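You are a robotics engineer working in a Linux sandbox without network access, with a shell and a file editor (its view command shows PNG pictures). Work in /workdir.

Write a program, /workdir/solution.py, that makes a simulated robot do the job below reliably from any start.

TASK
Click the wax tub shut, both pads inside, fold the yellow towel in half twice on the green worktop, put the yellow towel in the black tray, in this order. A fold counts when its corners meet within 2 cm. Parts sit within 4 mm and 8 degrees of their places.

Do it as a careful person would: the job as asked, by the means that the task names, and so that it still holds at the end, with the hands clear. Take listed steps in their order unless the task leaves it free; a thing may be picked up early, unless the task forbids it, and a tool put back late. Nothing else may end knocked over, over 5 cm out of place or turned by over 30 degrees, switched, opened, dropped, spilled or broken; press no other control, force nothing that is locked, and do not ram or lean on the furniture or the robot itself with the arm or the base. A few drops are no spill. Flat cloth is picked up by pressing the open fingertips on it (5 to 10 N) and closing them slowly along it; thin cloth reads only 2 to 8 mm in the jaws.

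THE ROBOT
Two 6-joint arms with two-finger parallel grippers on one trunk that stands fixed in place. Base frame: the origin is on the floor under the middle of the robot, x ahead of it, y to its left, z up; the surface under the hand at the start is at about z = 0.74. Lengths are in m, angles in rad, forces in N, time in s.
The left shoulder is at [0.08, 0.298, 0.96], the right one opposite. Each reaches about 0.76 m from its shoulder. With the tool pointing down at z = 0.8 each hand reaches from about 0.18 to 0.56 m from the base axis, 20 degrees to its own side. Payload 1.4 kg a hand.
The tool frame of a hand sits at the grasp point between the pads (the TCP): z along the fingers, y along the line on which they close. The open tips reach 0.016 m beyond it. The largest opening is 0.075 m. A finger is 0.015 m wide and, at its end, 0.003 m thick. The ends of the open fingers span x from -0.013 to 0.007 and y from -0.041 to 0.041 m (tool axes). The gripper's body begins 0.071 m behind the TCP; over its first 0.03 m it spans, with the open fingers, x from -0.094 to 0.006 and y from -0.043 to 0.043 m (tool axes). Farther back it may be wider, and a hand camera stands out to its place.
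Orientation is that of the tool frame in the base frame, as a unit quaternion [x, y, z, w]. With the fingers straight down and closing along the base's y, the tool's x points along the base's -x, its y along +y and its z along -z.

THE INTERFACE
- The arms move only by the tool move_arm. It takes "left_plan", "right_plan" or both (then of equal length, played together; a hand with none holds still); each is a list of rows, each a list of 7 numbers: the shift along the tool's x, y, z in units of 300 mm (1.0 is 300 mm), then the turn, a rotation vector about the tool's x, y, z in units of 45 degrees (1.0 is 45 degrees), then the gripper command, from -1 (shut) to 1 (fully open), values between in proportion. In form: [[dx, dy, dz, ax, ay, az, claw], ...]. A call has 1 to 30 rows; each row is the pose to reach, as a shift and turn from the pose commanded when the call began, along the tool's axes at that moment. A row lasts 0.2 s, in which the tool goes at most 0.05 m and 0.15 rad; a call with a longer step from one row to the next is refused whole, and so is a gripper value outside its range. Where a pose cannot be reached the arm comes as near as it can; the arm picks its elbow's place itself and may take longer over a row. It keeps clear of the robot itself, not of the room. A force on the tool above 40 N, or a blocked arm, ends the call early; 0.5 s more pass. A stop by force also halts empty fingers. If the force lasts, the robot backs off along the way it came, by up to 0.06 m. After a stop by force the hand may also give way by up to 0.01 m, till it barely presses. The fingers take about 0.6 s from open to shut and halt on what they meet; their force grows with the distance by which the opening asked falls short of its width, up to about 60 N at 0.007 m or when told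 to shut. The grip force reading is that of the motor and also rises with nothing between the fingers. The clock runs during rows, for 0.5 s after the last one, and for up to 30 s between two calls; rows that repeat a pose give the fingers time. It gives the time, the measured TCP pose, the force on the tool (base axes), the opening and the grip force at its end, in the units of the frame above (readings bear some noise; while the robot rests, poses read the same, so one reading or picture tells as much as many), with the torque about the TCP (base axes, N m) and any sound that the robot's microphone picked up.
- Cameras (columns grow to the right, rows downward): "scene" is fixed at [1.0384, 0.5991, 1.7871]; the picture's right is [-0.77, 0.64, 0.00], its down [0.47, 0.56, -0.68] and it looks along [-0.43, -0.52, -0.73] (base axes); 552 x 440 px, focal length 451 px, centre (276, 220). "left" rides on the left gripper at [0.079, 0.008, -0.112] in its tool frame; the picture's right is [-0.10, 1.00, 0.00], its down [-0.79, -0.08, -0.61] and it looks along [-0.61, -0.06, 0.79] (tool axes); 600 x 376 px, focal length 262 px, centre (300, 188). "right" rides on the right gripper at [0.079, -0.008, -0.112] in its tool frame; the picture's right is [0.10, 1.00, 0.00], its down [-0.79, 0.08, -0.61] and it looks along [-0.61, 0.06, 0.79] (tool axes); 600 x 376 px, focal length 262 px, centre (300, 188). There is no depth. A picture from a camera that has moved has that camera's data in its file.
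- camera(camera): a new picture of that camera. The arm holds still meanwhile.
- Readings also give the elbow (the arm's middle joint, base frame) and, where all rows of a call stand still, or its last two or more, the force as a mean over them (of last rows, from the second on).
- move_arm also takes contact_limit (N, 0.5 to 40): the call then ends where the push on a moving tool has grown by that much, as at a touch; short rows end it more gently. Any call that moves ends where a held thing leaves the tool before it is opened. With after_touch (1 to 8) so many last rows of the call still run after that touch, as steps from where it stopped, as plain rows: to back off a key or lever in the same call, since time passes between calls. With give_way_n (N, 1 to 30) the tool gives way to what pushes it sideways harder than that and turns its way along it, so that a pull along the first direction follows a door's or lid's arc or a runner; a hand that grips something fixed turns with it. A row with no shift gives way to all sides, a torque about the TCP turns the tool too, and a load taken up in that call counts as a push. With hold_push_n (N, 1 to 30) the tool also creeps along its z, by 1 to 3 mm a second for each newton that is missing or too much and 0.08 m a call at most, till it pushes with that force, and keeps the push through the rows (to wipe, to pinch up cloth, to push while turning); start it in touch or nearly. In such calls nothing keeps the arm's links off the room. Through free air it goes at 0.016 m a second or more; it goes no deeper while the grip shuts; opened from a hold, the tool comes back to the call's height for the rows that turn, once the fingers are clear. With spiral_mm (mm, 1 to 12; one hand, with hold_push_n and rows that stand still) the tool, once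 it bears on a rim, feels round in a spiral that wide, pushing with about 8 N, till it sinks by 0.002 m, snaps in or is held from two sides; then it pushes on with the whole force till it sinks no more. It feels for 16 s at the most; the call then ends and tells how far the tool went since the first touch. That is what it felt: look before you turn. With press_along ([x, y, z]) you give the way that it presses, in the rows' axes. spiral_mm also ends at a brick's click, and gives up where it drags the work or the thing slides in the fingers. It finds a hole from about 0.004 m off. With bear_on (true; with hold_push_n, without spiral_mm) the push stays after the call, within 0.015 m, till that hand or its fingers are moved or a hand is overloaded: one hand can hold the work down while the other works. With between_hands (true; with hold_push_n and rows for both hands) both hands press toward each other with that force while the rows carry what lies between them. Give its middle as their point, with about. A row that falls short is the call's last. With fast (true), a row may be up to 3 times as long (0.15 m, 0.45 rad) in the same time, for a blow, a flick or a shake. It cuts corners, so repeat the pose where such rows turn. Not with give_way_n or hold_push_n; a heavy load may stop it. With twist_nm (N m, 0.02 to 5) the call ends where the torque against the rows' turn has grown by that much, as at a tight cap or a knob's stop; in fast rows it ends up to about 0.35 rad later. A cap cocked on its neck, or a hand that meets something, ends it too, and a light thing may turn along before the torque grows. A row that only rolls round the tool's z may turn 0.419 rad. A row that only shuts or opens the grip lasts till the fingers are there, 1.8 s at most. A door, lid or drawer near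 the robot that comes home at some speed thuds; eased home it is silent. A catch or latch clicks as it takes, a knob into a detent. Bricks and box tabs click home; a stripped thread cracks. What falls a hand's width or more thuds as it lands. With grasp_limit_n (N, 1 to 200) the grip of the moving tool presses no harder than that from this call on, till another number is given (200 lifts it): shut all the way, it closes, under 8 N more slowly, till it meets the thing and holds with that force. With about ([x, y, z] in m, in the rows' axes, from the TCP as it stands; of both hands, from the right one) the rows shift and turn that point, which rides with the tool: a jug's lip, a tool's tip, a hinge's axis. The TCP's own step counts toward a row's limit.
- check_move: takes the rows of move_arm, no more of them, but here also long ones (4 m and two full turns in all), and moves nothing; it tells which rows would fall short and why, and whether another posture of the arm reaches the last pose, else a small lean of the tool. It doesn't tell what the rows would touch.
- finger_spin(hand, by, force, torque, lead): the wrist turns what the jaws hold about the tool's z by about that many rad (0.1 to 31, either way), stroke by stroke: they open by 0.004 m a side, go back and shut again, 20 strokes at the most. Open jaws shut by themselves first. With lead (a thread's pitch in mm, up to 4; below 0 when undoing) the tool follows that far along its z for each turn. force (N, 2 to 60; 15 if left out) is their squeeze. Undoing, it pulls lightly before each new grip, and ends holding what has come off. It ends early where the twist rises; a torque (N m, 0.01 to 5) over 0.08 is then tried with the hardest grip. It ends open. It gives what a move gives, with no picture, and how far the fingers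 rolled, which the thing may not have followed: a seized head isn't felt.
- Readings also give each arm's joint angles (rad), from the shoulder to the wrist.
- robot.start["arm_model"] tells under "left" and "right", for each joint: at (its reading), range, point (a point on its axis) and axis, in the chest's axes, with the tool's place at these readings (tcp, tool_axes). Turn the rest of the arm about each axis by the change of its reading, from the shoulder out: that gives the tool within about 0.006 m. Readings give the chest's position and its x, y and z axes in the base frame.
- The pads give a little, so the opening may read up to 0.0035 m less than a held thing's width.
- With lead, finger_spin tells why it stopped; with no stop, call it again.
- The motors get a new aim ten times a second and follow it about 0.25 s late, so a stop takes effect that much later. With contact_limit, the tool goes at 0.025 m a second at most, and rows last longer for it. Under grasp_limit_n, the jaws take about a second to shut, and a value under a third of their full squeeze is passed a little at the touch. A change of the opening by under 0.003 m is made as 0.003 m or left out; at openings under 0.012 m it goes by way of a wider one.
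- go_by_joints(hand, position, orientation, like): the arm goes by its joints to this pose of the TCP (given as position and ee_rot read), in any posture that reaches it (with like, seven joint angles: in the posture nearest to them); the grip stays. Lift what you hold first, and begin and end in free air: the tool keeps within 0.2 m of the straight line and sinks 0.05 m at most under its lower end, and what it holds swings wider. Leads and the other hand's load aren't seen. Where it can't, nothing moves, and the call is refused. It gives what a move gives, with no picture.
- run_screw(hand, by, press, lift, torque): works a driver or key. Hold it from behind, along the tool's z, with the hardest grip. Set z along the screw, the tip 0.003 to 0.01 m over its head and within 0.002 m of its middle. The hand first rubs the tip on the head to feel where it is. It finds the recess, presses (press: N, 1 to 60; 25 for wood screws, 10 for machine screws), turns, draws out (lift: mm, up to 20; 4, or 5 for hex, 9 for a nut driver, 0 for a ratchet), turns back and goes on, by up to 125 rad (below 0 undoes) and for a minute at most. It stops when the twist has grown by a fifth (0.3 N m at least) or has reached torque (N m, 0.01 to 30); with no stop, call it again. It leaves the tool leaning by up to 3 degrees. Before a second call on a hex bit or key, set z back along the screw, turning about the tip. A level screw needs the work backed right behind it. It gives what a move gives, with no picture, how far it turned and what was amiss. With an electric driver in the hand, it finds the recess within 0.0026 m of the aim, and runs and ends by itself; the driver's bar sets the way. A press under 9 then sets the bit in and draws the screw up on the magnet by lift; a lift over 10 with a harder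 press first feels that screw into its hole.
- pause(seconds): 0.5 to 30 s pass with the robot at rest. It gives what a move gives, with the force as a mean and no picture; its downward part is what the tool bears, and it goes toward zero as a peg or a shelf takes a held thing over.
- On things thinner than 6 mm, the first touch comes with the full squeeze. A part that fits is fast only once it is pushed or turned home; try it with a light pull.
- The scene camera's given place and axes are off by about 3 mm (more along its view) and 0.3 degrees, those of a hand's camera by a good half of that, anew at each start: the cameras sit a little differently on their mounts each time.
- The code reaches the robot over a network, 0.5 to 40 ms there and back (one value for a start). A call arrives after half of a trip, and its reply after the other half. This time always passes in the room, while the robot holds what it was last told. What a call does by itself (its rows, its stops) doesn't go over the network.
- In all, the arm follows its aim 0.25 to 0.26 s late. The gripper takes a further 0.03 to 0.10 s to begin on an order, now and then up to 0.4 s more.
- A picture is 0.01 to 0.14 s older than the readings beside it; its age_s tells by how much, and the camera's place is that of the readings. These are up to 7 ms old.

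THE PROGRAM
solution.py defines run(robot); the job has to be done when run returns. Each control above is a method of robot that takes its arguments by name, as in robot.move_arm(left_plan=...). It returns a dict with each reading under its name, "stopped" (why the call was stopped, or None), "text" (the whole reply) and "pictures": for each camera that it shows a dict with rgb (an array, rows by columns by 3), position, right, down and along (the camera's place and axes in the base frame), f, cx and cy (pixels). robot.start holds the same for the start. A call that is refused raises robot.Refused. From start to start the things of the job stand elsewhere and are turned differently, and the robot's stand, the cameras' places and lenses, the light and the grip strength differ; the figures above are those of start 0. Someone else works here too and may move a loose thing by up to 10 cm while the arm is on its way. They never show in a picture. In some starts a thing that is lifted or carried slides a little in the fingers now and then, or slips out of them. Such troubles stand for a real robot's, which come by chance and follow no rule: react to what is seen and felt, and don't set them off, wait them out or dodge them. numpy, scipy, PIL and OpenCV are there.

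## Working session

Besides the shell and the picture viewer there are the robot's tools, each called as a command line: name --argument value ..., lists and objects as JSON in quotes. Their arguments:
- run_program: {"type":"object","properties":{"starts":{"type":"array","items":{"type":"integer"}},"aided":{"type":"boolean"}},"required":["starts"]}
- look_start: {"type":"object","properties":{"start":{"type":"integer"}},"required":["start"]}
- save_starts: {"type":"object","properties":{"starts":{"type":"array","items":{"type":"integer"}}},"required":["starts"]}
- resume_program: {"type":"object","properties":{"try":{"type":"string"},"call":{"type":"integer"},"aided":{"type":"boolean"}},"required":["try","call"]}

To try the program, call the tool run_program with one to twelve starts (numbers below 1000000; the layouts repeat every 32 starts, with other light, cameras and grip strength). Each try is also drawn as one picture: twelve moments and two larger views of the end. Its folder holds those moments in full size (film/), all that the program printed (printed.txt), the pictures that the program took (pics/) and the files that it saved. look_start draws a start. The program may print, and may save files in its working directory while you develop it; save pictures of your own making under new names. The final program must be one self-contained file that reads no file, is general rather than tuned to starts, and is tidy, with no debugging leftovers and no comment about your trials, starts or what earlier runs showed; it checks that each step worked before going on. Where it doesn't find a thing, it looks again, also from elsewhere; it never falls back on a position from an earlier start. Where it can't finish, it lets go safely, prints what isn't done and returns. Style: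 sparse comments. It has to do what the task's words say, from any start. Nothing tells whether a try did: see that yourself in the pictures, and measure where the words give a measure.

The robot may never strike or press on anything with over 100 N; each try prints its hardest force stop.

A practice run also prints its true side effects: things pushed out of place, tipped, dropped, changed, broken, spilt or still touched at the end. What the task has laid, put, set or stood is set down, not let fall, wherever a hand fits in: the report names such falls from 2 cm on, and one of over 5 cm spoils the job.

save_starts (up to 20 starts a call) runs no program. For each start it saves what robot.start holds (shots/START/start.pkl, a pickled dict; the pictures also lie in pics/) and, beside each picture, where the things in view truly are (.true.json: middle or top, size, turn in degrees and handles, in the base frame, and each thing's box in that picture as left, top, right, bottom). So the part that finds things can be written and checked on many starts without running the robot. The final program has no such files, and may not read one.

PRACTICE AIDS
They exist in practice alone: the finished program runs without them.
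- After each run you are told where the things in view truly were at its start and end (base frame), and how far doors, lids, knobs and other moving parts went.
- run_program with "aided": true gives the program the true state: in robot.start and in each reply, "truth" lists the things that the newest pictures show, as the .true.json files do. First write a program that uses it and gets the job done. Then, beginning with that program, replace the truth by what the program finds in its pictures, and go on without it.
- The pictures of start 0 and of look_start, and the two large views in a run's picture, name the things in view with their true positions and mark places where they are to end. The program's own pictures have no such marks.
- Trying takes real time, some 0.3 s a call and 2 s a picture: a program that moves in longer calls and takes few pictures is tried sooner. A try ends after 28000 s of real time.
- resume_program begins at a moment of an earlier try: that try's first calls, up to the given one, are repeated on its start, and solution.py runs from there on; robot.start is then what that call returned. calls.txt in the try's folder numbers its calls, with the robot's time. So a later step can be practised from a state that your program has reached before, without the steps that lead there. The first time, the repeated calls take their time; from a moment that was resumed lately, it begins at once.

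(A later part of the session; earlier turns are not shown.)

```bash
cd /workdir; sed -n 1,350p solution.py
```

```text
"""Put two wax pads in their tub, click its lid shut, fold the towel twice and lay it in the tray."""
from contextlib import suppress
from itertools import islice, product

import cv2
import numpy as np
from scipy.optimize import least_squares
from scipy.spatial.transform import Rotation

TABLE = 0.74
CLOTH = TABLE + 0.004
UP = np.array([0.0, 0.0, 1.0])
OPEN = 0.075
TIP = np.array([0.002, 0.0, 0.016])
JOINTS = [0, 1, 3, 4, 5, 6]
# Per joint: the lag that friction causes, the play in the gears (rad) and the stiffness (N m / rad).
LAG = np.array([0.006, 0.022, 0.015, 0.011, 0.007, 0.009])
PLAY = np.array([0.0033, 0.0017, 0.0004, 0.0008, 0.0016, 0.0019])
STIFF = np.array([80.0, 80.0, 80.0, 40.0, 10.0, 10.0])
CARRY = TABLE + 0.105
RIM, LID_SEAT = 0.064, 0.052
TRAY, TRAY_RIM = 0.26, 0.04
GRIP_HEIGHT = {"pad": 0.007, "lid": 0.0045}
SQUEEZE = {"pad": 25, "lid": 45, "tub": 20}
# Where a part is aimed at its first entry into the tub, its second and so on: ahead and to the left, as the hand looks.
AIMS = [(0.0012, 0.0), (0.0012, 0.0), (-0.0003, 0.0), (0.0027, 0.0), (0.0012, 0.0015), (0.0012, -0.0015)]
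# By layers of cloth: what the jaws have to read at the first grip, the second and so on.
LEAST_WIDTHS = {1: (0.0018, 0.0018, 0.0014), 2: (0.005, 0.005, 0.004), 4: (0.0114, 0.0112, 0.011, 0.0104, 0.0096, 0.0077)}
# Grips on the folded towel: how far before the middle of its fold, how much is taken in, and the hand's tilt.
STACK_GRIPS = [(0.028, 0.068, 0.22), (0.028, 0.068, 0.26), (0.016, 0.068, 0.22), (0.04, 0.064, 0.24)]
# Round things as cylinders: radius, bottom, top.
SHAPES = {
    "pad": [(0.0225, 0.001, 0.016)],
    "lid": [(0.030, 0.0, 0.015)],
    "tub": [(0.027, 0.0, 0.064), (0.029, 0.049, 0.051)],
    "mouth": [(0.0247, RIM, RIM)],
}
KINDS = ("pad", "lid", "tub")


class Trouble(Exception):
    """The job can't be finished."""


    """A step failed and is worth another try."""


def rot(v):
    return Rotation.from_rotvec(v).as_matrix()


def rotvec(R):
    return Rotation.from_matrix(R).as_rotvec()


def norm(v):
    return float(np.linalg.norm(v))


def unit(v):
    return np.asarray(v, float) / max(norm(v), 1e-9)


def at(p, z):
    return np.array([p[0], p[1], z], float)


def heading(v):
    return float(np.arctan2(v[1], v[0]))


def way(angle):
    return np.array([np.cos(angle), np.sin(angle), 0.0])


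def facing(yaw, tilt=0.0, toward=None):
    """Fingers down, the camera looking along yaw; the fingers lean by tilt toward a heading."""
    lean = np.cross(way(yaw if toward is None else toward), UP)
    return rot(lean * tilt) @ rot(UP * yaw) @ np.diag([-1.0, 1.0, -1.0])


class Arm:
    """Kinematics of one arm; offsets and shift take the motors' readings to the hand's true pose."""

    def __init__(self, name, start):
        model = start["arm_model"][name]
        chest = np.array(start["chest position"])
        self.name = name
        self.side = 1 if name == "left" else -1
        self.zero = np.array(model["at"])[JOINTS]
        self.low, self.high = np.array(model["range"])[JOINTS].T
        self.low[2] = 0.38
        self.points = np.array(model["point"])[JOINTS] + chest
        self.axes = np.array([unit(model["axis"][j]) for j in JOINTS])
        self.tcp = np.array(model["tcp"]) + chest
        self.frame = Rotation.from_matrix(np.array(model["tool_axes"]).T).as_matrix()
        self.base = at(self.points[0], 0)
        self.offsets, self.shift = np.zeros(6), np.zeros(3)
        self.opening = OPEN
        self.q = self.zero
        self.update(start)
        self.sent, self.adrift = self.motor, False

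    def update(self, reply):
        q = np.array(reply[self.name + "_joint angles"])[JOINTS]
        p, _, J = self.chain(q)
        self.motor = q + np.linalg.pinv(J[:3]) @ (reply[self.name + "_position"] - p)
        self.q = np.clip(self.q, self.motor - PLAY, self.motor + PLAY)
        self.width, self.squeeze = reply[self.name + "_grip_width"], reply[self.name + "_grip_force"]
        self.force = np.array(reply.get(self.name + "_mean force", reply[self.name + "_contact_force"]))

    @property
    def p(self):
        return self.fk(self.q)[0]

    @property
    def R(self):
        return self.fk(self.q)[1]

    def chain(self, q):
        """The TCP's pose as the robot reckons it, and its Jacobian."""
        R, t = np.eye(3), np.zeros(3)
        points, axes = np.zeros((6, 3)), np.zeros((6, 3))
        for i, turn in enumerate(rot(self.axes * (q - self.zero)[:, None])):
            points[i], axes[i] = R @ self.points[i] + t, R @ self.axes[i]
            t = t + R @ (self.points[i] - turn @ self.points[i])
            R = R @ turn
        p = R @ self.tcp + t
        return p, R @ self.frame, np.vstack([np.cross(axes, p - points).T, axes.T])

    def fk(self, q):
        """The true pose of the point between the fingertips, and its Jacobian."""
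        p, R, J = self.chain(q + self.offsets)
        J[:3] += np.cross(J[3:].T, R @ TIP).T
        return p + R @ TIP + self.shift, R, J

    def ik(self, p, R, q):
        weight = np.array([1, 1, 1, 0.3, 0.3, 0.3])
        for _ in range(40):
            now_p, now_R, J = self.fk(q)
            error = np.r_[p - now_p, rotvec(R @ now_R.T)] * weight
            if norm(error) < 2e-5:
                break
            J = J * weight[:, None]
            step = J.T @ np.linalg.solve(J @ J.T + 2e-5 * np.eye(6), error)
            stuck = np.where(step > 0, q >= self.high, q <= self.low)
            if stuck.any():
                step = np.linalg.lstsq(J * ~stuck, error, rcond=1e-3)[0]
            q = np.clip(q + step * min(1, 0.3 / max(np.abs(step).max(), 1e-9)), self.low, self.high)
        return q, norm(error)

    def bend(self, p, R, margin=0.08):
        """The elbow's angle at a pose; 0 if the pose is out of reach."""
        q, error = self.ik(p, R, np.array([-self.bearing(p), 0.7, 1.4, 0.8, 1.57, 0.0]))
        return q[2] * (error < 3e-4 and np.all(q > self.low + margin) and np.all(q < self.high - margin))

    def leaning(self, p, R, toward):
        """Leans an orientation toward a heading till the arm gets to p without stretching."""
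        for tilt in np.radians(np.arange(0, 37, 4)):
            leant = rot(np.cross(way(toward), UP) * tilt) @ R
            if self.bend(p, leant) > 0.8:
                break
        return leant

    def lag(self, q):
        """How far each joint trails its command; the shoulder's friction grows with its load."""
        lag = LAG + PLAY
        lag[1] += 0.045 * (norm(self.chain(q)[0][:2] - self.base[:2]) - 0.4)
        return lag

    def bearing(self, p):
        return heading(np.asarray(p)[:2] - self.base[:2])


class Rig:
    """Moves the soft arms; commands lead each joint by its friction lag."""

    def __init__(self, robot):
        self.robot = robot
        self.left, self.right = Arm("left", robot.start), Arm("right", robot.start)
        self.arms = (self.left, self.right)
        self.scene_fix = np.zeros(6)
        self.reply = robot.start
        self.snapped, self.rested = False, True

    def take(self, reply):
        self.reply, self.rested = reply, False
        self.snapped |= "snap" in str(reply.get("heard"))
        for arm in self.arms:
            arm.update(reply)

    def play(self, plans, **options):
        """plans: for each arm, rows of (joint angles, opening). Returns why it stopped early, if it did."""
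        rows = {arm: [(arm.sent, arm.opening)] for arm in plans}
        for i in range(len(next(iter(plans.values())))):
            now = {arm: np.clip(plan[i][0], arm.low + 0.01, arm.high - 0.01) for arm, plan in plans.items()}
            ends = [(arm.chain(rows[arm][-1][0]), arm.chain(q)) for arm, q in now.items()]
            parts = 1 + int(max(max(norm(a[0] - b[0]) / 0.045, norm(rotvec(a[1].T @ b[1])) / 0.14) for a, b in ends))
            for arm, q in now.items():
                rows[arm] += [(part, plans[arm][i][1]) for part in np.linspace(rows[arm][-1][0], q, parts + 1)[1:]]
        for first in range(1, len(next(iter(rows.values()))), 30):
            call = {}
            for arm in rows:
                p0, R0, _ = arm.chain(arm.sent)
                call[arm.name + "_plan"] = []
                for q, opening in rows[arm][first:first + 30]:
                    p, R, _ = arm.chain(q)
                    row = np.r_[R0.T @ (p - p0) / 0.3, rotvec(R0.T @ R) / (np.pi / 4), np.clip(2 * opening / OPEN - 1, -1, 1)]
                    call[arm.name + "_plan"].append(row.tolist())
            self.take(self.robot.move_arm(**call, **options))
            stop = self.reply["stopped"] or ("out of reach" if "out of reach" in self.reply["text"] else None)
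            for arm in rows:
                arm.sent, arm.opening = rows[arm][first:first + 30][-1]
            if stop:
                for arm in rows:
                    arm.sent, arm.opening, arm.adrift = arm.motor, rows[arm][first][1], True
                return stop
        return None

    def anchor(self, arm):
        """Rows count from the last command, which is unknown once a call has ended early; this sets it anew."""
        p, R, _ = arm.chain(arm.sent)
        with suppress(self.robot.Refused):
            self.take(self.robot.go_by_joints(hand=arm.name, position=p.tolist(), like=np.insert(arm.sent, 2, 0).tolist(),
                                              orientation=Rotation.from_matrix(R).as_quat().tolist()))
            arm.adrift = False

    def move(self, paths, step=0.03, hold=1, opening=None, **options):
        """paths: for each arm, the same number of (fingertip position, orientation) waypoints."""
        for arm in paths:
            if arm.adrift and arm.p[2] > TABLE + 0.085:
                self.anchor(arm)
        poses = {arm: [] for arm in paths}
        last = {arm: (arm.p, arm.R) for arm in paths}
        for i in range(len(next(iter(paths.values())))):
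            turns = {arm: rotvec(last[arm][1].T @ paths[arm][i][1]) for arm in paths}
            parts = 1 + int(max(max(norm(paths[a][i][0] - last[a][0]) / step, norm(turns[a]) / min(0.13, 6 * step))
                                for a in paths))
            for arm in paths:
                p0, R0 = last[arm]
                for t in np.arange(1, parts + 1) / parts:
                    poses[arm].append((p0 + (paths[arm][i][0] - p0) * t, R0 @ rot(turns[arm] * t)))
                last[arm] = paths[arm][i]
        plans = {}
        for arm in paths:
            q, reached, lead, plan = arm.q, arm.q, np.zeros(6), []
            for p, R in poses[arm]:
                q, error = arm.ik(p, R, q)
                if error > 0.02:
                    raise Again("a place is out of reach")
                moved = np.abs(q - reached) > 0.003
                lead = np.where(moved, np.sign(q - reached), lead)
                reached = np.where(moved, q, reached)
                plan.append((q + lead * arm.lag(q), arm.opening if opening is None else opening))
            plans[arm] = plan + plan[-1:] * hold
        return self.play(plans, **options)

    def creep(self, aims):
        """Eases the joints' commands over to these angles."""
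        rows = 2 + int(max(np.max(np.abs(aim - arm.motor) - arm.lag(arm.q)) for arm, aim in aims.items()).clip(0) / 0.01)
        plans = {}
        for arm, aim in aims.items():
            taut = arm.motor + np.clip(aim - arm.motor, -0.7 * arm.lag(arm.q), 0.7 * arm.lag(arm.q))
            plans[arm] = [(q, arm.opening) for q in np.linspace(taut, aim, rows)]
        return self.play(plans)

    def settle(self, goals, across=0.001, height=0.002, tries=6):
        """Creeps up on fingertip positions: the shoulder sets the height, the wrist the rest; the elbow is too jerky."""
        last = {arm: np.zeros(6) for arm in goals}
        for _ in range(tries):
            aims = {}
            for arm, goal in goals.items():
                p, _, J = arm.fk(arm.q)
                error, step = goal - p, np.zeros(6)
                if abs(error[2]) > height:
                    step[[1, 3, 4]] = np.linalg.lstsq(J[:3, [1, 3, 4]], error, rcond=0.02)[0]
                elif norm(error[:2]) > across:
                    step[3:5] = np.linalg.lstsq(J[:2, 3:5], error[:2], rcond=0.02)[0]
                step = np.clip(step, -0.08, 0.08) * (np.abs(step) > 0.002)
                if step.any():
                    fresh = arm.q + step + np.sign(step) * arm.lag(arm.q) * np.where(step * last[arm] < 0, 0.75, 0.9)
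                    further = arm.sent + np.sign(step) * np.clip(np.abs(step), 0.0035, 0.012)
                    aims[arm] = np.where(step == 0, arm.motor, np.where(step * last[arm] > 0, further, fresh))
                last[arm] = step
            if not aims or self.creep(aims):
                break

    def allows(self, arm, poses):
        """Whether the arm gets to these poses, one after another, clear of the robot itself."""
        if not all(arm.bend(p, R) for p, R in poses):
            return False
        if min((p - 0.13 * R[:, 2])[0] for p, R in poses) > 0.33:
            return True
        p0, R0, _ = arm.chain(arm.sent)
        q, rows = arm.q, []
        for p, R in poses:
            q = arm.ik(p - [0.01, 0, 0.012], R, q)[0]
            p, R, _ = arm.chain(q)
            rows.append(np.r_[R0.T @ (p - p0) / 0.3, rotvec(R0.T @ R) / (np.pi / 4), 1].tolist())
        return "fall short" not in self.robot.check_move(**{arm.name + "_plan": rows})["text"]

    def bearing_on(self, arm, force):
        """Joint commands that make the fingertips push with this force where they stand."""
        give = arm.fk(arm.q)[2][:3].T @ force / STIFF
        return arm.motor + give + np.clip(give, -LAG, LAG)

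    def grip(self, arms, opening, rows=3, **options):
        return self.play({arm: [(arm.motor, w) for w in np.linspace(arm.opening, opening, rows + 1)[1:]] + [(arm.motor, opening)]
                          for arm in arms}, **options)

    def park(self, arms, opening=None):
        """Takes the hands up and aside, out of the scene camera's way."""
        paths = {}
        for arm in arms:
            above = at(arm.p, max(arm.p[2], TABLE + 0.12))
            aside = np.array([0.29, arm.side * 0.38, 0.93])
            if norm(arm.p - aside) > 0.03:
                paths[arm] = [(above, arm.leaning(above, arm.R, arm.bearing(above))), (aside, facing(0))]
        if paths:
            self.move(paths, step=0.04, opening=opening)

    def slide(self, arm, p, R, shift, opening):
        """Presses the fingertips on a thing and slides it along the worktop."""
        self.move({arm: [(p + shift / 2 + UP * 0.07, R), (p + UP * 0.03, R)]}, opening=opening)
        self.move({arm: [(p - UP * 0.012, R), (p + shift - UP * 0.012, R)]}, step=0.006)
        self.move({arm: [(arm.p + UP * 0.07, R)]})

    def look(self, arm=None):
        if arm and not self.rested:
            # A hand comes to rest later than its readings do.
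            self.take(self.robot.pause(seconds=0.7))
            self.rested = True
        name = arm.name if arm else "scene"
        return View(self.robot.camera(camera=name)["pictures"][name], arm, self.scene_fix)

    def seek(self, finder, name):
        """What finder makes of the scene camera's view or, failing that, of the hands' views from above."""
        for arm, y in ((None, 0), (None, 0), (self.right, -0.35), (self.right, -0.1), (self.left, 0.1)):
            self.park(self.arms)
            if arm:
                self.move({arm: [(np.array([0.28, y, 0.98]), facing(0))]}, step=0.04)
            found = finder(self.look(arm))
            if found is not None:
                return found
        raise Trouble(f"the {name} can't be found")


def chroma(rgb):
    f = np.log(np.maximum(rgb, 0) + 8.0)
```

```bash
cd /workdir; n=$(grep -n "^class Tub" solution.py | cut -d: -f1); m=$(grep -n "^class Hold" solution.py | cut -d: -f1); sed -n "${n},${m}p" solution.py; tail -52 solution.py
```

```text
class Tub:
    """The left hand puts the pads into the tub and presses the lid on."""

    TILTS = np.radians([0, 5, -5, 10, -10, 15, -15, 20, -20, 25, -25, 30, -30, 35, -35, 40, 45, 48])

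    def __init__(self, rig):
        self.rig, self.arm = rig, rig.left
        self.things = []
        self.tilt = 0.0
        self.level, self.pads, self.entries = TABLE, 0, 0
        self.carried = None

    def others(self, foot):
        return [(kind, other) for kind, other in self.things if norm(other[:2] - foot[:2]) > 0.02]

    def known(self, kind):
        return [foot for name, foot in self.things if name == kind]

    def note(self, view, kinds=KINDS):
        """Updates the list of things by a view; what it should show but doesn't is struck off."""
        for kind in kinds:
            feet = find_round(view, kind, self.level if view.arm else TABLE)
            if kind != "tub":
                feet = [foot for foot in feet if not any(hides(view, tub, foot) for tub in self.known("tub"))]
            for foot in self.known(kind):
                gone = view.bare(silhouette(view, kind, foot)) > 0.6
                if not gone and all(norm(foot - new) > 0.035 for new in feet):
                    feet.append(foot)
            self.things = [item for item in self.things if item[0] != kind]
            self.things += [(kind, foot) for foot in feet[:2 if kind == "pad" else 1]]

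    def look(self, arm=None):
        view = self.rig.look(arm)
        self.note(view, [kind for kind in KINDS[::-1] if not (self.carried and self.carried[0] == kind)])
        return view

    def posture(self, p, tilts):
        """The cost, tilt and orientation of the best way to hold the hand at p and above it: upright, clear and unstretched."""
        options, arm, others = [], self.arm, self.others(p)
        above = at(p, max(CARRY, p[2] + 0.04))
        for turn in np.radians([0, 20, -20, 40, -40, 60, -60, 80, -80, 100, -100]):
            for tilt in tilts:
                R = facing(arm.bearing(p) + turn, tilt)
                room = min(clearance(p, R, others), 0.015)
                if room > -0.004 and (p - 0.13 * R[:, 2])[0] > 0.23:
                    cost = 0.002 * abs(turn) + 0.0005 * norm(rotvec(arm.R.T @ R)) + 0.02 * abs(tilt) - room
                    options.append((cost, tilt, R, False))
        while options:
            options.sort(key=lambda option: -option[0])
            cost, tilt, R, rated = options.pop()
            if not rated:
                bend = arm.bend(above, R)
                least = min(bend, arm.bend(lookout(p, R, tilt), R)) if p[2] > TABLE + RIM / 2 else bend
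                options += [(cost + 0.035 * max(0.95 - least, 0), tilt, R, True)] if bend else []
            elif self.rig.allows(arm, [(above, R), (p, R)]):
                return cost, tilt, R
        return None

    def travel(self, p, R, **options):
        arm = self.arm
        high = max(CARRY, p[2])
        path = [(at(arm.p, high), arm.R)] if arm.p[2] < high - 0.015 else []
        if norm(rotvec(arm.R.T @ R)) > 2.3:
            # The short way round might lead past the wrist's stop.
            midway = at(arm.p + p + 0.3 * (arm.base - p), 2 * high) / 2
            path.append((midway, facing(arm.bearing(midway), self.tilt)))
        return self.rig.move({arm: path + [(at(p, high), R)] + ([(p, R)] if p[2] < high else [])}, **options)

    def nearest(self, kind, p):
        """The nearest thing of a kind; if none is known, it is sought from several places."""
        for place in (None, (0.3, 0.3), (0.42, 0.15), (0.38, 0.48), (0.26, 0.1), (0.26, 0.5), (0.47, 0.3)):
            if self.known(kind):
                return min(self.known(kind), key=lambda foot: norm(foot[:2] - p[:2]))
            if place:
                self.travel(at(place, 0.95), facing(self.arm.bearing(place), 0.3 * (place[0] > 0.35)))
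                self.look(self.arm)
            self.look()
        raise Trouble(f"the {kind} can't be found")

    def hover(self, kind, foot, tilts):
        """Goes above a thing, following it if it is moved. Returns its foot, the hand's orientation and the view."""
        rig, arm = self.rig, self.arm
        for _ in range(8):
            top = foot + UP * RIM * (kind == "tub")
            best = self.posture(top, tilts) or (not self.carried and self.posture(top, self.TILTS))
            if not best:
                raise Again(f"the {kind} is out of reach")
            _, self.tilt, R = best
            p = at(foot, CARRY)
            if self.carried:
                beyond = lookout(p, R, self.tilt)
                p = next((q for q in (beyond, (p + beyond) / 2) if rig.allows(arm, [(q, R)])), p)
            self.travel(p, R, opening=arm.opening if self.carried else OPEN)
            view = self.look(arm)
            if self.carried:
                self.held(view)
            now, share = fit_round(view, kind, foot, height=1e-4 if self.carried else 0.004, reach=14)
            if share > 0.25 and norm(now[:2] - foot[:2]) < 0.012:
                return now, R, view
            if share < 0.5:
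                self.look()
                now = at(self.nearest(kind, foot), foot[2])
            foot = now
        raise Again(f"the {kind} isn't where it was seen")

    def held(self, view, least=0.62):
        """Where the carried thing's foot lies; it may have slid in the jaws."""
        arm = self.arm
        kind, offset, frame = self.carried
        if abs(arm.width - 2 * SHAPES[kind][0][0]) < 0.005:
            for reach in (4, 14):
                foot, share = fit_round(view, kind, arm.p + arm.R @ offset, arm.R @ frame, 0.004, reach, close=True)
                if share > least:
                    self.carried = (kind, arm.R.T @ (foot - arm.p), frame)
                    return foot
        raise Again(f"the {kind} has slipped")

    def pick(self, kind, foot, tilts):
        """Feels for the worktop round a thing, rises a little and takes it."""
        rig, arm = self.rig, self.arm
        foot, R, _ = self.hover(kind, foot, tilts)
        # A tilted finger's lowest corner lies beside its middle.
        lowest = UP * 0.005 * abs(np.sin(self.tilt))
        for height, step, slack in ((0.036, 0.03, 0.02), (0.026, 0.004, 0.005)):
            if clearance(foot, R, self.others(foot)) < -0.006:
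                raise Again("something is in the way")
            rig.move({arm: [(foot + UP * height + lowest, R)]}, step=step)
            now, share = fit_round(self.look(arm), kind, foot, height=0.004, reach=12)
            if share < 0.3 or norm(now[:2] - foot[:2]) > slack:
                raise Again(f"the {kind} has moved")
            foot = now
        rig.move({arm: [(foot - UP * 0.004 + lowest, R)]}, step=0.006)
        floor = arm.p[2] - lowest[2]
        if floor > foot[2] + 0.012:
            raise Again("a finger has landed on something")
        floor = min(floor, foot[2] + 0.007)
        grasp = at(foot, floor + GRIP_HEIGHT[kind]) + lowest * (kind == "lid")
        rig.move({arm: [(grasp, R)]}, step=0.004)
        rig.settle({arm: grasp}, across=0.002, height=0.0018)
        self.carried = (kind, arm.R.T @ (at(foot, foot[2]) - arm.p), arm.R.T)
        rig.grip([arm], 0.0, grasp_limit_n=SQUEEZE[kind])
        self.things = self.others(foot)
        rig.move({arm: [(arm.p + UP * 0.025, R)]}, step=0.012)
        self.held(rig.look(arm))

    def let_go(self, opening=OPEN):
        arm = self.arm
        self.rig.grip([arm], opening, rows=1)
        self.carried = None
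        if arm.p[2] < CARRY:
            self.rig.move({arm: [(at(arm.p, max(CARRY, arm.p[2] + 0.03)), arm.R)]}, step=0.015)

    def bare_places(self):
        """Places on the bare worktop that the hand can reach at any tilt, each with the orientation for it."""
        scene = self.look()
        green = scene.mask("green")
        ring = np.array([way(a) * r for a in np.arange(12) * np.pi / 6 for r in (0.015, 0.045)])
        places = [np.array([x, y, self.level]) for x in np.arange(0.3, 0.53, 0.025) for y in np.arange(0.1, 0.56, 0.025)]
        for place in sorted(places, key=lambda p: norm(p[:2] - (0.38, 0.33))):
            u, v = np.clip(scene.pixel(place + ring).round().astype(int), 0, np.array(green.shape[::-1]) - 1).T
            if green[v, u].all() and all(norm(place - foot) > 0.085 for _, foot in self.things):
                best = self.posture(place, [self.tilt])
                if best:
                    yield place, best[2]

    def set_down(self):
        """Sets down what the hand still holds."""
        rig, arm = self.rig, self.arm
        if self.carried and arm.width > 0.01 and not rig.snapped:
            for place, R in islice(self.bare_places(), 4):
                low = place - UP * (R @ self.carried[1])[2]
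                if not self.travel(place + UP * 0.03, R) and not rig.snapped:
                    rig.move({arm: [(low + UP * 0.001, R)]}, step=0.006)
                # A snap means that the tub has come along, wedged in the lid, and now stands shut.
                if rig.snapped or arm.p[2] < low[2] + 0.013:
                    self.things.append(("tub" if rig.snapped else self.carried[0], place))
                    break
            else:
                rig.move({arm: [(at(arm.p, TABLE), arm.R)]}, step=0.006, contact_limit=12)
        self.let_go()

    def make_room(self, foot):
        """Carries the tub, just above the worktop, to where it no longer bars the way to a thing."""
        rig, arm = self.rig, self.arm
        tub, R, _ = self.hover("tub", self.nearest("tub", foot), self.TILTS)
        for place, turned in self.bare_places():
            path = np.linspace(tub, place, 12)
            if norm(place - foot) > 0.14 and all(norm(p - other) > 0.065 for p in path for _, other in self.others(tub)):
                break
        else:
            raise Again("there is no free place for the tub")
        rig.move({arm: [(tub + UP * 0.085, R)]}, step=0.012)
        rig.settle({arm: tub + UP * 0.085}, across=0.002, height=0.005)
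        if not rig.move({arm: [(tub + UP * 0.026, R)]}, step=0.005, contact_limit=15):
            rig.grip([arm], 0.0, grasp_limit_n=SQUEEZE["tub"])
            if abs(arm.width - 2 * SHAPES["tub"][0][0]) < 0.007:
                z = arm.p[2]
                rig.move({arm: [(at(arm.p, z + 0.012), arm.R), (at(place, z + 0.012), turned)]}, step=0.012)
                rig.move({arm: [(at(place, z - 0.002), turned)]}, step=0.005)
                self.things = self.others(tub) + [("tub", place)]
        self.let_go()

    def fetch(self, kind):
        """Takes a thing at a tilt that also suits the tub; if there is none, it is moved to a better place first."""
        mouth = self.nearest("tub", self.arm.p) + UP * RIM
        foot = self.nearest(kind, mouth)
        options = []
        for tilt in self.TILTS[(np.abs(self.TILTS - self.tilt) < np.radians(16)) & (self.TILTS >= min(self.tilt, -0.1))]:
            both = [self.posture(p, [tilt]) for p in (foot, mouth)]
            if all(both):
                options.append((both[0][0] + both[1][0], tilt))
        if options:
            return self.pick(kind, foot, [min(options)[1]])
        if norm(foot[:2] - mouth[:2]) < 0.14 and not self.posture(foot, self.TILTS):
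            self.make_room(foot)
            raise Again(f"the tub bars the way to the {kind}")
        self.pick(kind, foot, self.TILTS)
        raise Again(f"the {kind} needs another grip")

    def inspect(self):
        """Looks at the tub with the empty hand and presses down what isn't home. Returns how many of its three parts are."""
        rig, arm = self.rig, self.arm
        for pressed in range(4):
            tub, R, view = self.hover("tub", self.nearest("tub", arm.p), self.TILTS)
            lid, share = fit_round(view, "lid", at(tub, self.level + LID_SEAT), height=0.004, reach=12, close=True)
            lidded = self.pads == 2 and share > 0.6
            if lidded and (rig.snapped or pressed) and abs(lid[2] - self.level - LID_SEAT) < 0.006:
                return 3
            if not lidded:
                if self.pads:
                    # Pads near the rim blur its outline, so its height is taken from before.
                    tub = fit_round(view, "tub", at(tub, self.level))[0]
                tub, share = fit_round(view, "mouth", tub, height=0.001 if self.pads else 0.004, reach=5)
                top, fit = filling(view, tub)
                if share > 0.5 and fit > 0.85 and (pressed or top < 0.053 or (share > 0.7 and top < 0.068)):
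                    self.level = tub[2] if share > 0.85 else self.level
                    self.pads = int(top > 0.03) + int(top > 0.053)
                    return self.pads
            top = at(lid if lidded else tub, self.level + RIM)
            rig.move({arm: [(top + UP * 0.025, R)]}, opening=0.0, hold=3)
            rig.move({arm: [(top - UP * 0.008 * (not lidded), R)]}, step=0.006)
            if lidded:
                self.press()
            self.let_go(0.0)
        raise Trouble("something is stuck in the tub's mouth")

    def enter(self, depth):
        """Lowers the carried thing onto the tub, to a depth below the rim. Returns how deep it has got."""
        rig, arm = self.rig, self.arm
        for _ in range(5):
            tub, R, view = self.hover("tub", at(self.nearest("tub", arm.p), self.level), [self.tilt])
            mouth, share = fit_round(view, "mouth", tub, height=0.002, reach=6)
            mouth = mouth if share > 0.4 else tub
            tub = fit_round(view, "tub", mouth, reach=4, close=True)[0]
            mouth = mouth + UP * (RIM + 0.001)
            above = mouth + UP * 0.016 - R @ self.carried[1]
            rig.move({arm: [(above + UP * 0.008, R), (above, R)]}, step=0.012)
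            view = rig.look(arm)
            self.held(view)
            now, share = fit_round(view, "tub", tub, reach=12, close=True)
            if share > 0.16 and norm(now - tub) < (0.009 if share > 0.22 else 0.006):
                mouth += now - tub
                break
            if view.bare(silhouette(view, "tub", tub)) < 0.03:
                break
            self.look(arm)
        else:
            raise Again("the tub keeps moving")
        ahead = unit(at(-arm.R[:, 0], 0))
        mouth = mouth + np.dot(AIMS[self.entries % len(AIMS)], [ahead, np.cross(UP, ahead)])
        self.entries += 1
        rig.settle({arm: mouth + UP * 0.006 - arm.R @ self.carried[1]}, across=0.003, height=0.0025)
        for _ in range(2):
            # The shoulder alone does the lowering, on an arc that is aimed at the mouth.
            arc = arm.fk(arm.q)[2][:3, 1]
            gap = (arm.p + arm.R @ self.carried[1] - mouth)[2]
            rig.settle({arm: mouth + arc * gap / arc[2] - arm.R @ self.carried[1]}, across=0.0006, height=0.01, tries=4)
        rig.creep({arm: arm.motor + np.eye(6)[1] * ((gap + 0.003) / -arc[2] + arm.lag(arm.q))})
        rig.settle({arm: mouth - UP * depth - arm.R @ self.carried[1]}, across=0.002, height=0.002, tries=3)
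        # The rim now hides part of its outline.
        return (mouth - self.held(rig.look(arm), 0.42))[2]

    def insert_pad(self):
        for _ in range(3):
            if self.enter(0.006) > 0.0015:
                self.entries = 0
                return self.let_go(0.056)
        raise Again("the pad doesn't go in")

    def press(self):
        """Presses harder and harder till the lid snaps."""
        rig, arm = self.rig, self.arm
        for force in (8, 14, 20, 26, 32):
            if not rig.snapped:
                rig.play({arm: [(rig.bearing_on(arm, -force * UP), 0.0)] * 2})
        rig.play({arm: [(arm.motor, 0.0)] * 2})

    def wedged(self):
        """Lifts the lid off the tub. Returns whether the tub has come up with it, and then sets both back."""
        rig, arm = self.rig, self.arm
        p, R, before = arm.p, arm.R, rig.look()
        shape = silhouette(before, "tub", self.nearest("tub", p))
        rig.move({arm: [(p + UP * 0.035, R)]}, step=0.008)
        if rig.look().bare(shape) < before.bare(shape) + 0.12:
            return False
        rig.move({arm: [(p - UP * 0.004, R)]}, step=0.006)
        return True

    def cap(self):
        """A lid that meets the rim turns askew in the jaws: it is pressed straight if partly in, else gripped anew."""
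        if self.enter(0.01) > 0.004 or (not self.rig.snapped and self.wedged()):
            self.press()
        if not self.rig.snapped:
            raise Again("the lid doesn't snap on")
        self.let_go()

    def close(self, views):
        for view in views:
            if view.arm is not self.rig.right:
                self.note(view, KINDS[::-1])
        why = ""
        for _ in range(14):
            try:
                parts = self.inspect()
                if parts == 3:
                    return
                self.rig.snapped = False
                if parts < 2:
                    self.fetch("pad")
                    self.insert_pad()
                else:
                    self.fetch("lid")
                    self.cap()
            except Again as again:
                why = str(again)
                self.set_down()
                self.look()
        raise Trouble(why)


class Hold:
            try:
                return step()
            except Again as again:
                why = str(again)
                self.let_go()
        raise Trouble(why)


def survey(rig):
    """Views the worktop from several poses of each hand and calibrates the arms. Returns the views."""
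    for _ in range(2):
        scene = rig.look()
        corners = towel_corners(scene)
        if corners is None:
            corners, scene = rig.seek(towel_corners, "towel"), rig.look()
        views = [scene] + [rig.look(arm) for arm in rig.arms]
        for ahead, aside, z, turn in ((0.02, 0.0, 0.97, 0.4), (0.1, 0.03, 0.9, 1.4), (0.0, 0.03, 0.87, -0.1)):
            goals = {}
            for arm, corner in zip(rig.arms, corners):
                p, R = at(corner + [ahead, arm.side * aside, 0], z), facing(-arm.side * turn)
                p[0] = max(p[0], 0.28)
                while not arm.bend(p, R) and p[0] > 0.28:
                    p = p + 0.02 * unit(at(arm.base - p, 0))
                goals[arm] = [(p, R)]
            rig.move(goals, step=0.04, opening=0.0)
            views += [rig.look(arm) for arm in rig.arms]
        counts = calibrate(rig, views, corners)
        if min(counts) >= 6:
            rig.park([rig.right])
            return views
        rig.park(rig.arms)
    raise Trouble("the cameras don't agree on where things lie")


def run(robot):
    rig = Rig(robot)
    tub = Tub(rig)
    towel = Towel(rig, tub)
    steps = [("shutting the tub on both pads", lambda: tub.close(survey(rig))),
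             ("the first fold", lambda: towel.do(towel.first_fold)),
             ("the second fold", lambda: towel.do(towel.second_fold)),
             ("laying the towel in the tray", lambda: towel.do(towel.stow)),
             ("getting it wholly inside", lambda: towel.do(towel.tuck_in))]
    try:
        while steps:
            steps[0][1]()
            steps.pop(0)
    except (Trouble, Again, robot.Refused) as trouble:
        print(f"Not done: {', '.join(name for name, _ in steps)} ({trouble}).")
        for release in (tub.set_down if tub.carried else towel.let_go, lambda: rig.park(rig.arms, OPEN)):
            with suppress(Trouble, Again, robot.Refused):
                release()
```

run_program --starts '[40024,40025,40026,40027,40028,40029,40030,40031,40032,40033,40034,40035]'

```text
start 40024: the program ran to its end; ended at 265 s after 258 calls; force stops 0; side effects: none; picture: runs/194_start40024/film.png
truly, at the start (base frame, m): wax tub middle [0.499, 0.211, 0.772], turned -107.0 degrees; wax pad middle [0.4, 0.306, 0.748], turned -57.0 degrees; wax pad middle [0.279, 0.285, 0.748], turned 52.0 degrees; tub lid middle [0.35, 0.464, 0.747], turned 10.0 degrees; yellow towel middle [0.448, -0.032, 0.744], its own corners [[0.251, 0.113, 0.744], [0.293, -0.227, 0.743], [0.647, -0.186, 0.745], [0.601, 0.167, 0.744]], 98% lying open; green worktop top [0.552, -0.05, 0.74], turned -90.0 degrees; black tray top [0.41, -0.4, 0.744], turned -90.0 degrees; black tray middle [0.41, -0.4, 0.76], turned -90.0 degrees
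truly, at the end (base frame, m): wax tub middle [0.497, 0.211, 0.772], turned -107.0 degrees; tub lid middle [0.497, 0.211, 0.799], turned 8.0 degrees; yellow towel middle [0.41, -0.405, 0.756], its own corners [[0.49, -0.312, 0.752], [0.479, -0.301, 0.756], [0.485, -0.315, 0.764], [0.489, -0.316, 0.747]], 26% lying open; green worktop top [0.552, -0.05, 0.74], turned -90.0 degrees; black tray top [0.41, -0.4, 0.744], turned -90.0 degrees; black tray middle [0.41, -0.4, 0.76], turned -90.0 degrees

start 40025: the program ran to its end; ended at 312 s after 291 calls; force stops 0; side effects: none; picture: runs/194_start40025/film.png
truly, at the start (base frame, m): wax tub middle [0.28, 0.436, 0.772], turned 178.0 degrees; wax pad middle [0.26, 0.353, 0.748], turned -156.0 degrees; wax pad middle [0.464, 0.279, 0.748], turned 74.0 degrees; tub lid middle [0.328, 0.258, 0.747], turned -83.0 degrees; yellow towel middle [0.516, -0.026, 0.744], its own corners [[0.319, 0.12, 0.744], [0.36, -0.22, 0.743], [0.715, -0.181, 0.745], [0.67, 0.172, 0.744]], 97% lying open; green worktop top [0.552, -0.05, 0.74], turned -90.0 degrees; black tray top [0.41, -0.4, 0.744], turned -90.0 degrees; black tray middle [0.41, -0.4, 0.76], turned -90.0 degrees
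truly, at the end (base frame, m): wax tub middle [0.279, 0.435, 0.772], turned 178.0 degrees; tub lid middle [0.279, 0.435, 0.799], turned -42.0 degrees; yellow towel middle [0.41, -0.412, 0.757], its own corners [[0.489, -0.324, 0.752], [0.482, -0.306, 0.755], [0.486, -0.318, 0.762], [0.485, -0.324, 0.747]], 26% lying open; green worktop top [0.552, -0.05, 0.74], turned -90.0 degrees; black tray top [0.41, -0.4, 0.744], turned -90.0 degrees; black tray middle [0.41, -0.4, 0.76], turned -90.0 degrees

start 40026: the program ran to its end; ended at 352 s after 288 calls; force stops 0; side effects: none; picture: runs/194_start40026/film.png
truly, at the start (base frame, m): wax tub middle [0.566, 0.531, 0.772], turned 18.0 degrees; wax pad middle [0.428, 0.481, 0.748], turned -167.0 degrees; wax pad middle [0.462, 0.326, 0.748], turned 41.0 degrees; tub lid middle [0.33, 0.576, 0.747], turned -132.0 degrees; yellow towel middle [0.452, 0.058, 0.744], its own corners [[0.254, 0.202, 0.744], [0.298, -0.138, 0.743], [0.652, -0.095, 0.745], [0.604, 0.258, 0.744]], 98% lying open; green worktop top [0.552, 0.05, 0.74], turned -90.0 degrees; black tray top [0.41, -0.3, 0.744], turned -90.0 degrees; black tray middle [0.41, -0.3, 0.76], turned -90.0 degrees
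truly, at the end (base frame, m): wax tub middle [0.568, 0.532, 0.772], turned 19.0 degrees; tub lid middle [0.568, 0.532, 0.799], turned -153.0 degrees; yellow towel middle [0.41, -0.3, 0.756], its own corners [[0.481, -0.2, 0.752], [0.488, -0.207, 0.759], [0.489, -0.215, 0.766], [0.483, -0.203, 0.747]], 26% lying open; green worktop top [0.552, 0.05, 0.74], turned -90.0 degrees; black tray top [0.41, -0.3, 0.744], turned -90.0 degrees; black tray middle [0.41, -0.3, 0.76], turned -90.0 degrees

start 40027: the program ran to its end; ended at 308 s after 266 calls; force stops 0; side effects: none; picture: runs/194_start40027/film.png
truly, at the start (base frame, m): wax tub middle [0.435, 0.223, 0.772], turned -26.0 degrees; wax pad middle [0.321, 0.062, 0.748], turned -19.0 degrees; wax pad middle [0.578, 0.117, 0.748], turned -74.0 degrees; tub lid middle [0.398, 0.321, 0.747], turned 70.0 degrees; yellow towel middle [0.509, -0.138, 0.744], its own corners [[0.297, -0.015, 0.744], [0.376, -0.349, 0.743], [0.724, -0.269, 0.745], [0.639, 0.076, 0.744]], 98% lying open; green worktop top [0.552, -0.15, 0.74], turned -90.0 degrees; black tray top [0.41, -0.5, 0.744], turned -90.0 degrees; red tray middle [0.31, 0.76, 0.753], turned -90.0 degrees
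truly, at the end (base frame, m): wax tub middle [0.433, 0.223, 0.772], turned -26.0 degrees; tub lid middle [0.433, 0.223, 0.799], turned 35.0 degrees; yellow towel middle [0.409, -0.505, 0.756], its own corners [[0.485, -0.412, 0.752], [0.484, -0.406, 0.757], [0.487, -0.417, 0.765], [0.488, -0.412, 0.747]], 26% lying open; green worktop top [0.552, -0.15, 0.74], turned -90.0 degrees; black tray top [0.41, -0.5, 0.744], turned -90.0 degrees; black tray middle [0.41, -0.5, 0.76], turned -90.0 degrees; red tray middle [0.31, 0.76, 0.753], turned -90.0 degrees

start 40028: the program ran to its end; ended at 308 s after 276 calls; force stops 0; side effects: none; picture: runs/194_start40028/film.png
truly, at the start (base frame, m): wax tub middle [0.417, 0.42, 0.772], turned 35.0 degrees; wax pad middle [0.484, 0.191, 0.748], turned 110.0 degrees; wax pad middle [0.418, 0.279, 0.748], turned -163.0 degrees; tub lid middle [0.345, 0.186, 0.747], turned -46.0 degrees; yellow towel middle [0.435, -0.071, 0.744], its own corners [[0.223, 0.053, 0.744], [0.301, -0.281, 0.743], [0.649, -0.204, 0.745], [0.566, 0.142, 0.744]], 98% lying open; green worktop top [0.552, -0.1, 0.74], turned -90.0 degrees; black tray top [0.41, -0.45, 0.744], turned -90.0 degrees
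truly, at the end (base frame, m): wax tub middle [0.416, 0.42, 0.772], turned 35.0 degrees; tub lid middle [0.416, 0.42, 0.799], turned -6.0 degrees; yellow towel middle [0.406, -0.452, 0.757], its own corners [[0.476, -0.362, 0.752], [0.483, -0.35, 0.752], [0.488, -0.362, 0.762], [0.479, -0.364, 0.747]], 27% lying open; green worktop top [0.552, -0.1, 0.74], turned -90.0 degrees; black tray top [0.41, -0.45, 0.744], turned -90.0 degrees; black tray middle [0.41, -0.45, 0.76], turned -90.0 degrees

start 40029: the program ran to its end; ended at 277 s after 267 calls; force stops 0; side effects: none; picture: runs/194_start40029/film.png
truly, at the start (base frame, m): wax tub middle [0.272, 0.275, 0.772], turned 92.0 degrees; wax pad middle [0.361, 0.343, 0.748], turned -69.0 degrees; wax pad middle [0.405, 0.44, 0.748], turned 161.0 degrees; tub lid middle [0.303, 0.457, 0.747], turned -2.0 degrees; yellow towel middle [0.467, 0.083, 0.744], its own corners [[0.27, 0.229, 0.744], [0.311, -0.111, 0.743], [0.666, -0.072, 0.745], [0.621, 0.281, 0.744]], 98% lying open; green worktop top [0.502, 0.05, 0.74], turned -90.0 degrees; black tray top [0.36, -0.3, 0.744], turned -90.0 degrees; black tray middle [0.36, -0.3, 0.76], turned -90.0 degrees
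truly, at the end (base frame, m): wax tub middle [0.272, 0.276, 0.772], turned 90.0 degrees; tub lid middle [0.272, 0.276, 0.799], turned -42.0 degrees; yellow towel middle [0.357, -0.308, 0.756], its own corners [[0.434, -0.22, 0.752], [0.436, -0.208, 0.756], [0.442, -0.22, 0.763], [0.434, -0.221, 0.747]], 27% lying open; green worktop top [0.502, 0.05, 0.74], turned -90.0 degrees; black tray top [0.36, -0.3, 0.744], turned -90.0 degrees; black tray middle [0.36, -0.3, 0.76], turned -90.0 degrees

start 40030: the program ran to its end; ended at 273 s after 226 calls; force stops 0; side effects: none; picture: runs/194_start40030/film.png
truly, at the start (base frame, m): wax tub middle [0.39, 0.443, 0.772], turned 144.0 degrees; wax pad middle [0.443, 0.243, 0.748], turned -154.0 degrees; wax pad middle [0.509, 0.465, 0.748], turned -168.0 degrees; tub lid middle [0.354, 0.268, 0.747], turned 89.0 degrees; yellow towel middle [0.463, 0.004, 0.744], its own corners [[0.264, 0.147, 0.744], [0.31, -0.193, 0.743], [0.664, -0.148, 0.745], [0.614, 0.204, 0.744]], 98% lying open; green worktop top [0.552, 0.0, 0.74], turned -90.0 degrees; black tray top [0.41, -0.35, 0.744], turned -90.0 degrees; black tray middle [0.41, -0.35, 0.76], turned -90.0 degrees
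truly, at the end (base frame, m): wax tub middle [0.39, 0.443, 0.772], turned 144.0 degrees; tub lid middle [0.39, 0.443, 0.799], turned 122.0 degrees; yellow towel middle [0.414, -0.361, 0.756], its own corners [[0.481, -0.265, 0.752], [0.486, -0.256, 0.754], [0.488, -0.267, 0.765], [0.482, -0.266, 0.747]], 26% lying open; green worktop top [0.552, 0.0, 0.74], turned -90.0 degrees; black tray top [0.41, -0.35, 0.744], turned -90.0 degrees; black tray middle [0.41, -0.35, 0.76], turned -90.0 degrees

start 40031: the program ran to its end; ended at 297 s after 255 calls; force stops 0; side effects: none; picture: runs/194_start40031/film.png
truly, at the start (base frame, m): wax tub middle [0.368, 0.226, 0.772], turned -10.0 degrees; wax pad middle [0.62, 0.329, 0.748], turned -20.0 degrees; wax pad middle [0.516, 0.229, 0.748], turned 91.0 degrees; tub lid middle [0.566, 0.424, 0.747], turned 30.0 degrees; yellow towel middle [0.558, -0.002, 0.744], its own corners [[0.361, 0.144, 0.744], [0.402, -0.197, 0.743], [0.757, -0.156, 0.745], [0.711, 0.196, 0.744]], 98% lying open; green worktop top [0.652, -0.05, 0.74], turned -90.0 degrees; black tray top [0.51, -0.4, 0.744], turned -90.0 degrees
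truly, at the end (base frame, m): wax tub middle [0.367, 0.226, 0.772], turned -10.0 degrees; tub lid middle [0.367, 0.226, 0.799], turned 3.0 degrees; yellow towel middle [0.511, -0.408, 0.756], its own corners [[0.594, -0.326, 0.752], [0.593, -0.314, 0.754], [0.597, -0.326, 0.765], [0.596, -0.323, 0.747]], 26% lying open; green worktop top [0.652, -0.05, 0.74], turned -90.0 degrees; black tray top [0.51, -0.4, 0.744], turned -90.0 degrees; black tray middle [0.51, -0.4, 0.76], turned -90.0 degrees

start 40032: the program ran to its end; ended at 269 s after 227 calls; force stops 0; side effects: none; picture: runs/194_start40032/film.png
truly, at the start (base frame, m): wax tub middle [0.521, 0.421, 0.772], turned -122.0 degrees; wax pad middle [0.546, 0.19, 0.748], turned -23.0 degrees; wax pad middle [0.328, 0.356, 0.748], turned 1.0 degrees; tub lid middle [0.442, 0.222, 0.747], turned 128.0 degrees; yellow towel middle [0.498, -0.047, 0.744], its own corners [[0.304, 0.104, 0.744], [0.338, -0.238, 0.743], [0.693, -0.206, 0.745], [0.656, 0.147, 0.744]], 97% lying open; green worktop top [0.602, -0.05, 0.74], turned -90.0 degrees; black tray top [0.46, -0.4, 0.744], turned -90.0 degrees
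truly, at the end (base frame, m): wax tub middle [0.521, 0.42, 0.772], turned -123.0 degrees; tub lid middle [0.521, 0.42, 0.799], turned 55.0 degrees; yellow towel middle [0.463, -0.408, 0.756], its own corners [[0.54, -0.323, 0.752], [0.544, -0.311, 0.752], [0.549, -0.322, 0.764], [0.539, -0.322, 0.747]], 27% lying open; green worktop top [0.602, -0.05, 0.74], turned -90.0 degrees; black tray top [0.46, -0.4, 0.744], turned -90.0 degrees; black tray middle [0.46, -0.4, 0.76], turned -90.0 degrees

start 40033: the program ran to its end; ended at 275 s after 236 calls; force stops 0; side effects: none; picture: runs/194_start40033/film.png
truly, at the start (base frame, m): wax tub middle [0.474, 0.49, 0.772], turned -164.0 degrees; wax pad middle [0.36, 0.364, 0.748], turned -97.0 degrees; wax pad middle [0.516, 0.244, 0.748], turned 112.0 degrees; tub lid middle [0.497, 0.383, 0.747], turned -170.0 degrees; yellow towel middle [0.548, 0.026, 0.744], its own corners [[0.344, 0.162, 0.744], [0.402, -0.176, 0.743], [0.754, -0.119, 0.745], [0.692, 0.231, 0.744]], 98% lying open; green worktop top [0.652, 0.0, 0.74], turned -90.0 degrees; black tray top [0.51, -0.35, 0.744], turned -90.0 degrees; black tray middle [0.51, -0.35, 0.76], turned -90.0 degrees
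truly, at the end (base frame, m): wax tub middle [0.477, 0.493, 0.772], turned -164.0 degrees; tub lid middle [0.477, 0.493, 0.799], turned 144.0 degrees; yellow towel middle [0.511, -0.36, 0.756], its own corners [[0.587, -0.265, 0.752], [0.583, -0.258, 0.757], [0.588, -0.273, 0.764], [0.588, -0.267, 0.747]], 26% lying open; green worktop top [0.652, 0.0, 0.74], turned -90.0 degrees; black tray top [0.51, -0.35, 0.744], turned -90.0 degrees; black tray middle [0.51, -0.35, 0.76], turned -90.0 degrees

start 40034: the program ran to its end; ended at 304 s after 263 calls; force stops 0; side effects: none; picture: runs/194_start40034/film.png
truly, at the start (base frame, m): wax tub middle [0.426, 0.425, 0.772], turned 135.0 degrees; wax pad middle [0.539, 0.415, 0.748], turned 43.0 degrees; wax pad middle [0.638, 0.208, 0.748], turned -52.0 degrees; tub lid middle [0.418, 0.275, 0.747], turned 55.0 degrees; yellow towel middle [0.516, -0.048, 0.744], its own corners [[0.322, 0.102, 0.744], [0.357, -0.24, 0.743], [0.712, -0.206, 0.745], [0.673, 0.147, 0.744]], 98% lying open; green worktop top [0.602, -0.05, 0.74], turned -90.0 degrees; black tray top [0.46, -0.4, 0.744], turned -90.0 degrees
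truly, at the end (base frame, m): wax tub middle [0.426, 0.426, 0.772], turned 135.0 degrees; tub lid middle [0.426, 0.426, 0.799], turned 79.0 degrees; yellow towel middle [0.461, -0.402, 0.756], its own corners [[0.543, -0.312, 0.752], [0.539, -0.304, 0.754], [0.542, -0.318, 0.765], [0.539, -0.314, 0.747]], 26% lying open; green worktop top [0.602, -0.05, 0.74], turned -90.0 degrees; black tray top [0.46, -0.4, 0.744], turned -90.0 degrees; black tray middle [0.46, -0.4, 0.76], turned -90.0 degrees

start 40035: the program ran to its end; ended at 267 s after 245 calls; force stops 0; side effects: none; picture: runs/194_start40035/film.png
truly, at the start (base frame, m): wax tub middle [0.405, 0.176, 0.772], turned 116.0 degrees; wax pad middle [0.29, 0.117, 0.748], turned -167.0 degrees; wax pad middle [0.628, 0.195, 0.748], turned -116.0 degrees; tub lid middle [0.517, 0.326, 0.747], turned -112.0 degrees; yellow towel middle [0.489, -0.134, 0.744], its own corners [[0.281, -0.003, 0.744], [0.348, -0.34, 0.743], [0.699, -0.273, 0.745], [0.627, 0.075, 0.744]], 98% lying open; green worktop top [0.602, -0.15, 0.74], turned -90.0 degrees; black tray top [0.46, -0.5, 0.744], turned -90.0 degrees
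truly, at the end (base frame, m): wax tub middle [0.404, 0.175, 0.772], turned 116.0 degrees; tub lid middle [0.404, 0.175, 0.799], turned -96.0 degrees; yellow towel middle [0.463, -0.502, 0.756], its own corners [[0.546, -0.41, 0.753], [0.535, -0.406, 0.757], [0.548, -0.418, 0.762], [0.546, -0.41, 0.747]], 26% lying open; green worktop top [0.602, -0.15, 0.74], turned -90.0 degrees; black tray top [0.46, -0.5, 0.744], turned -90.0 degrees; black tray middle [0.46, -0.5, 0.76], turned -90.0 degrees
```

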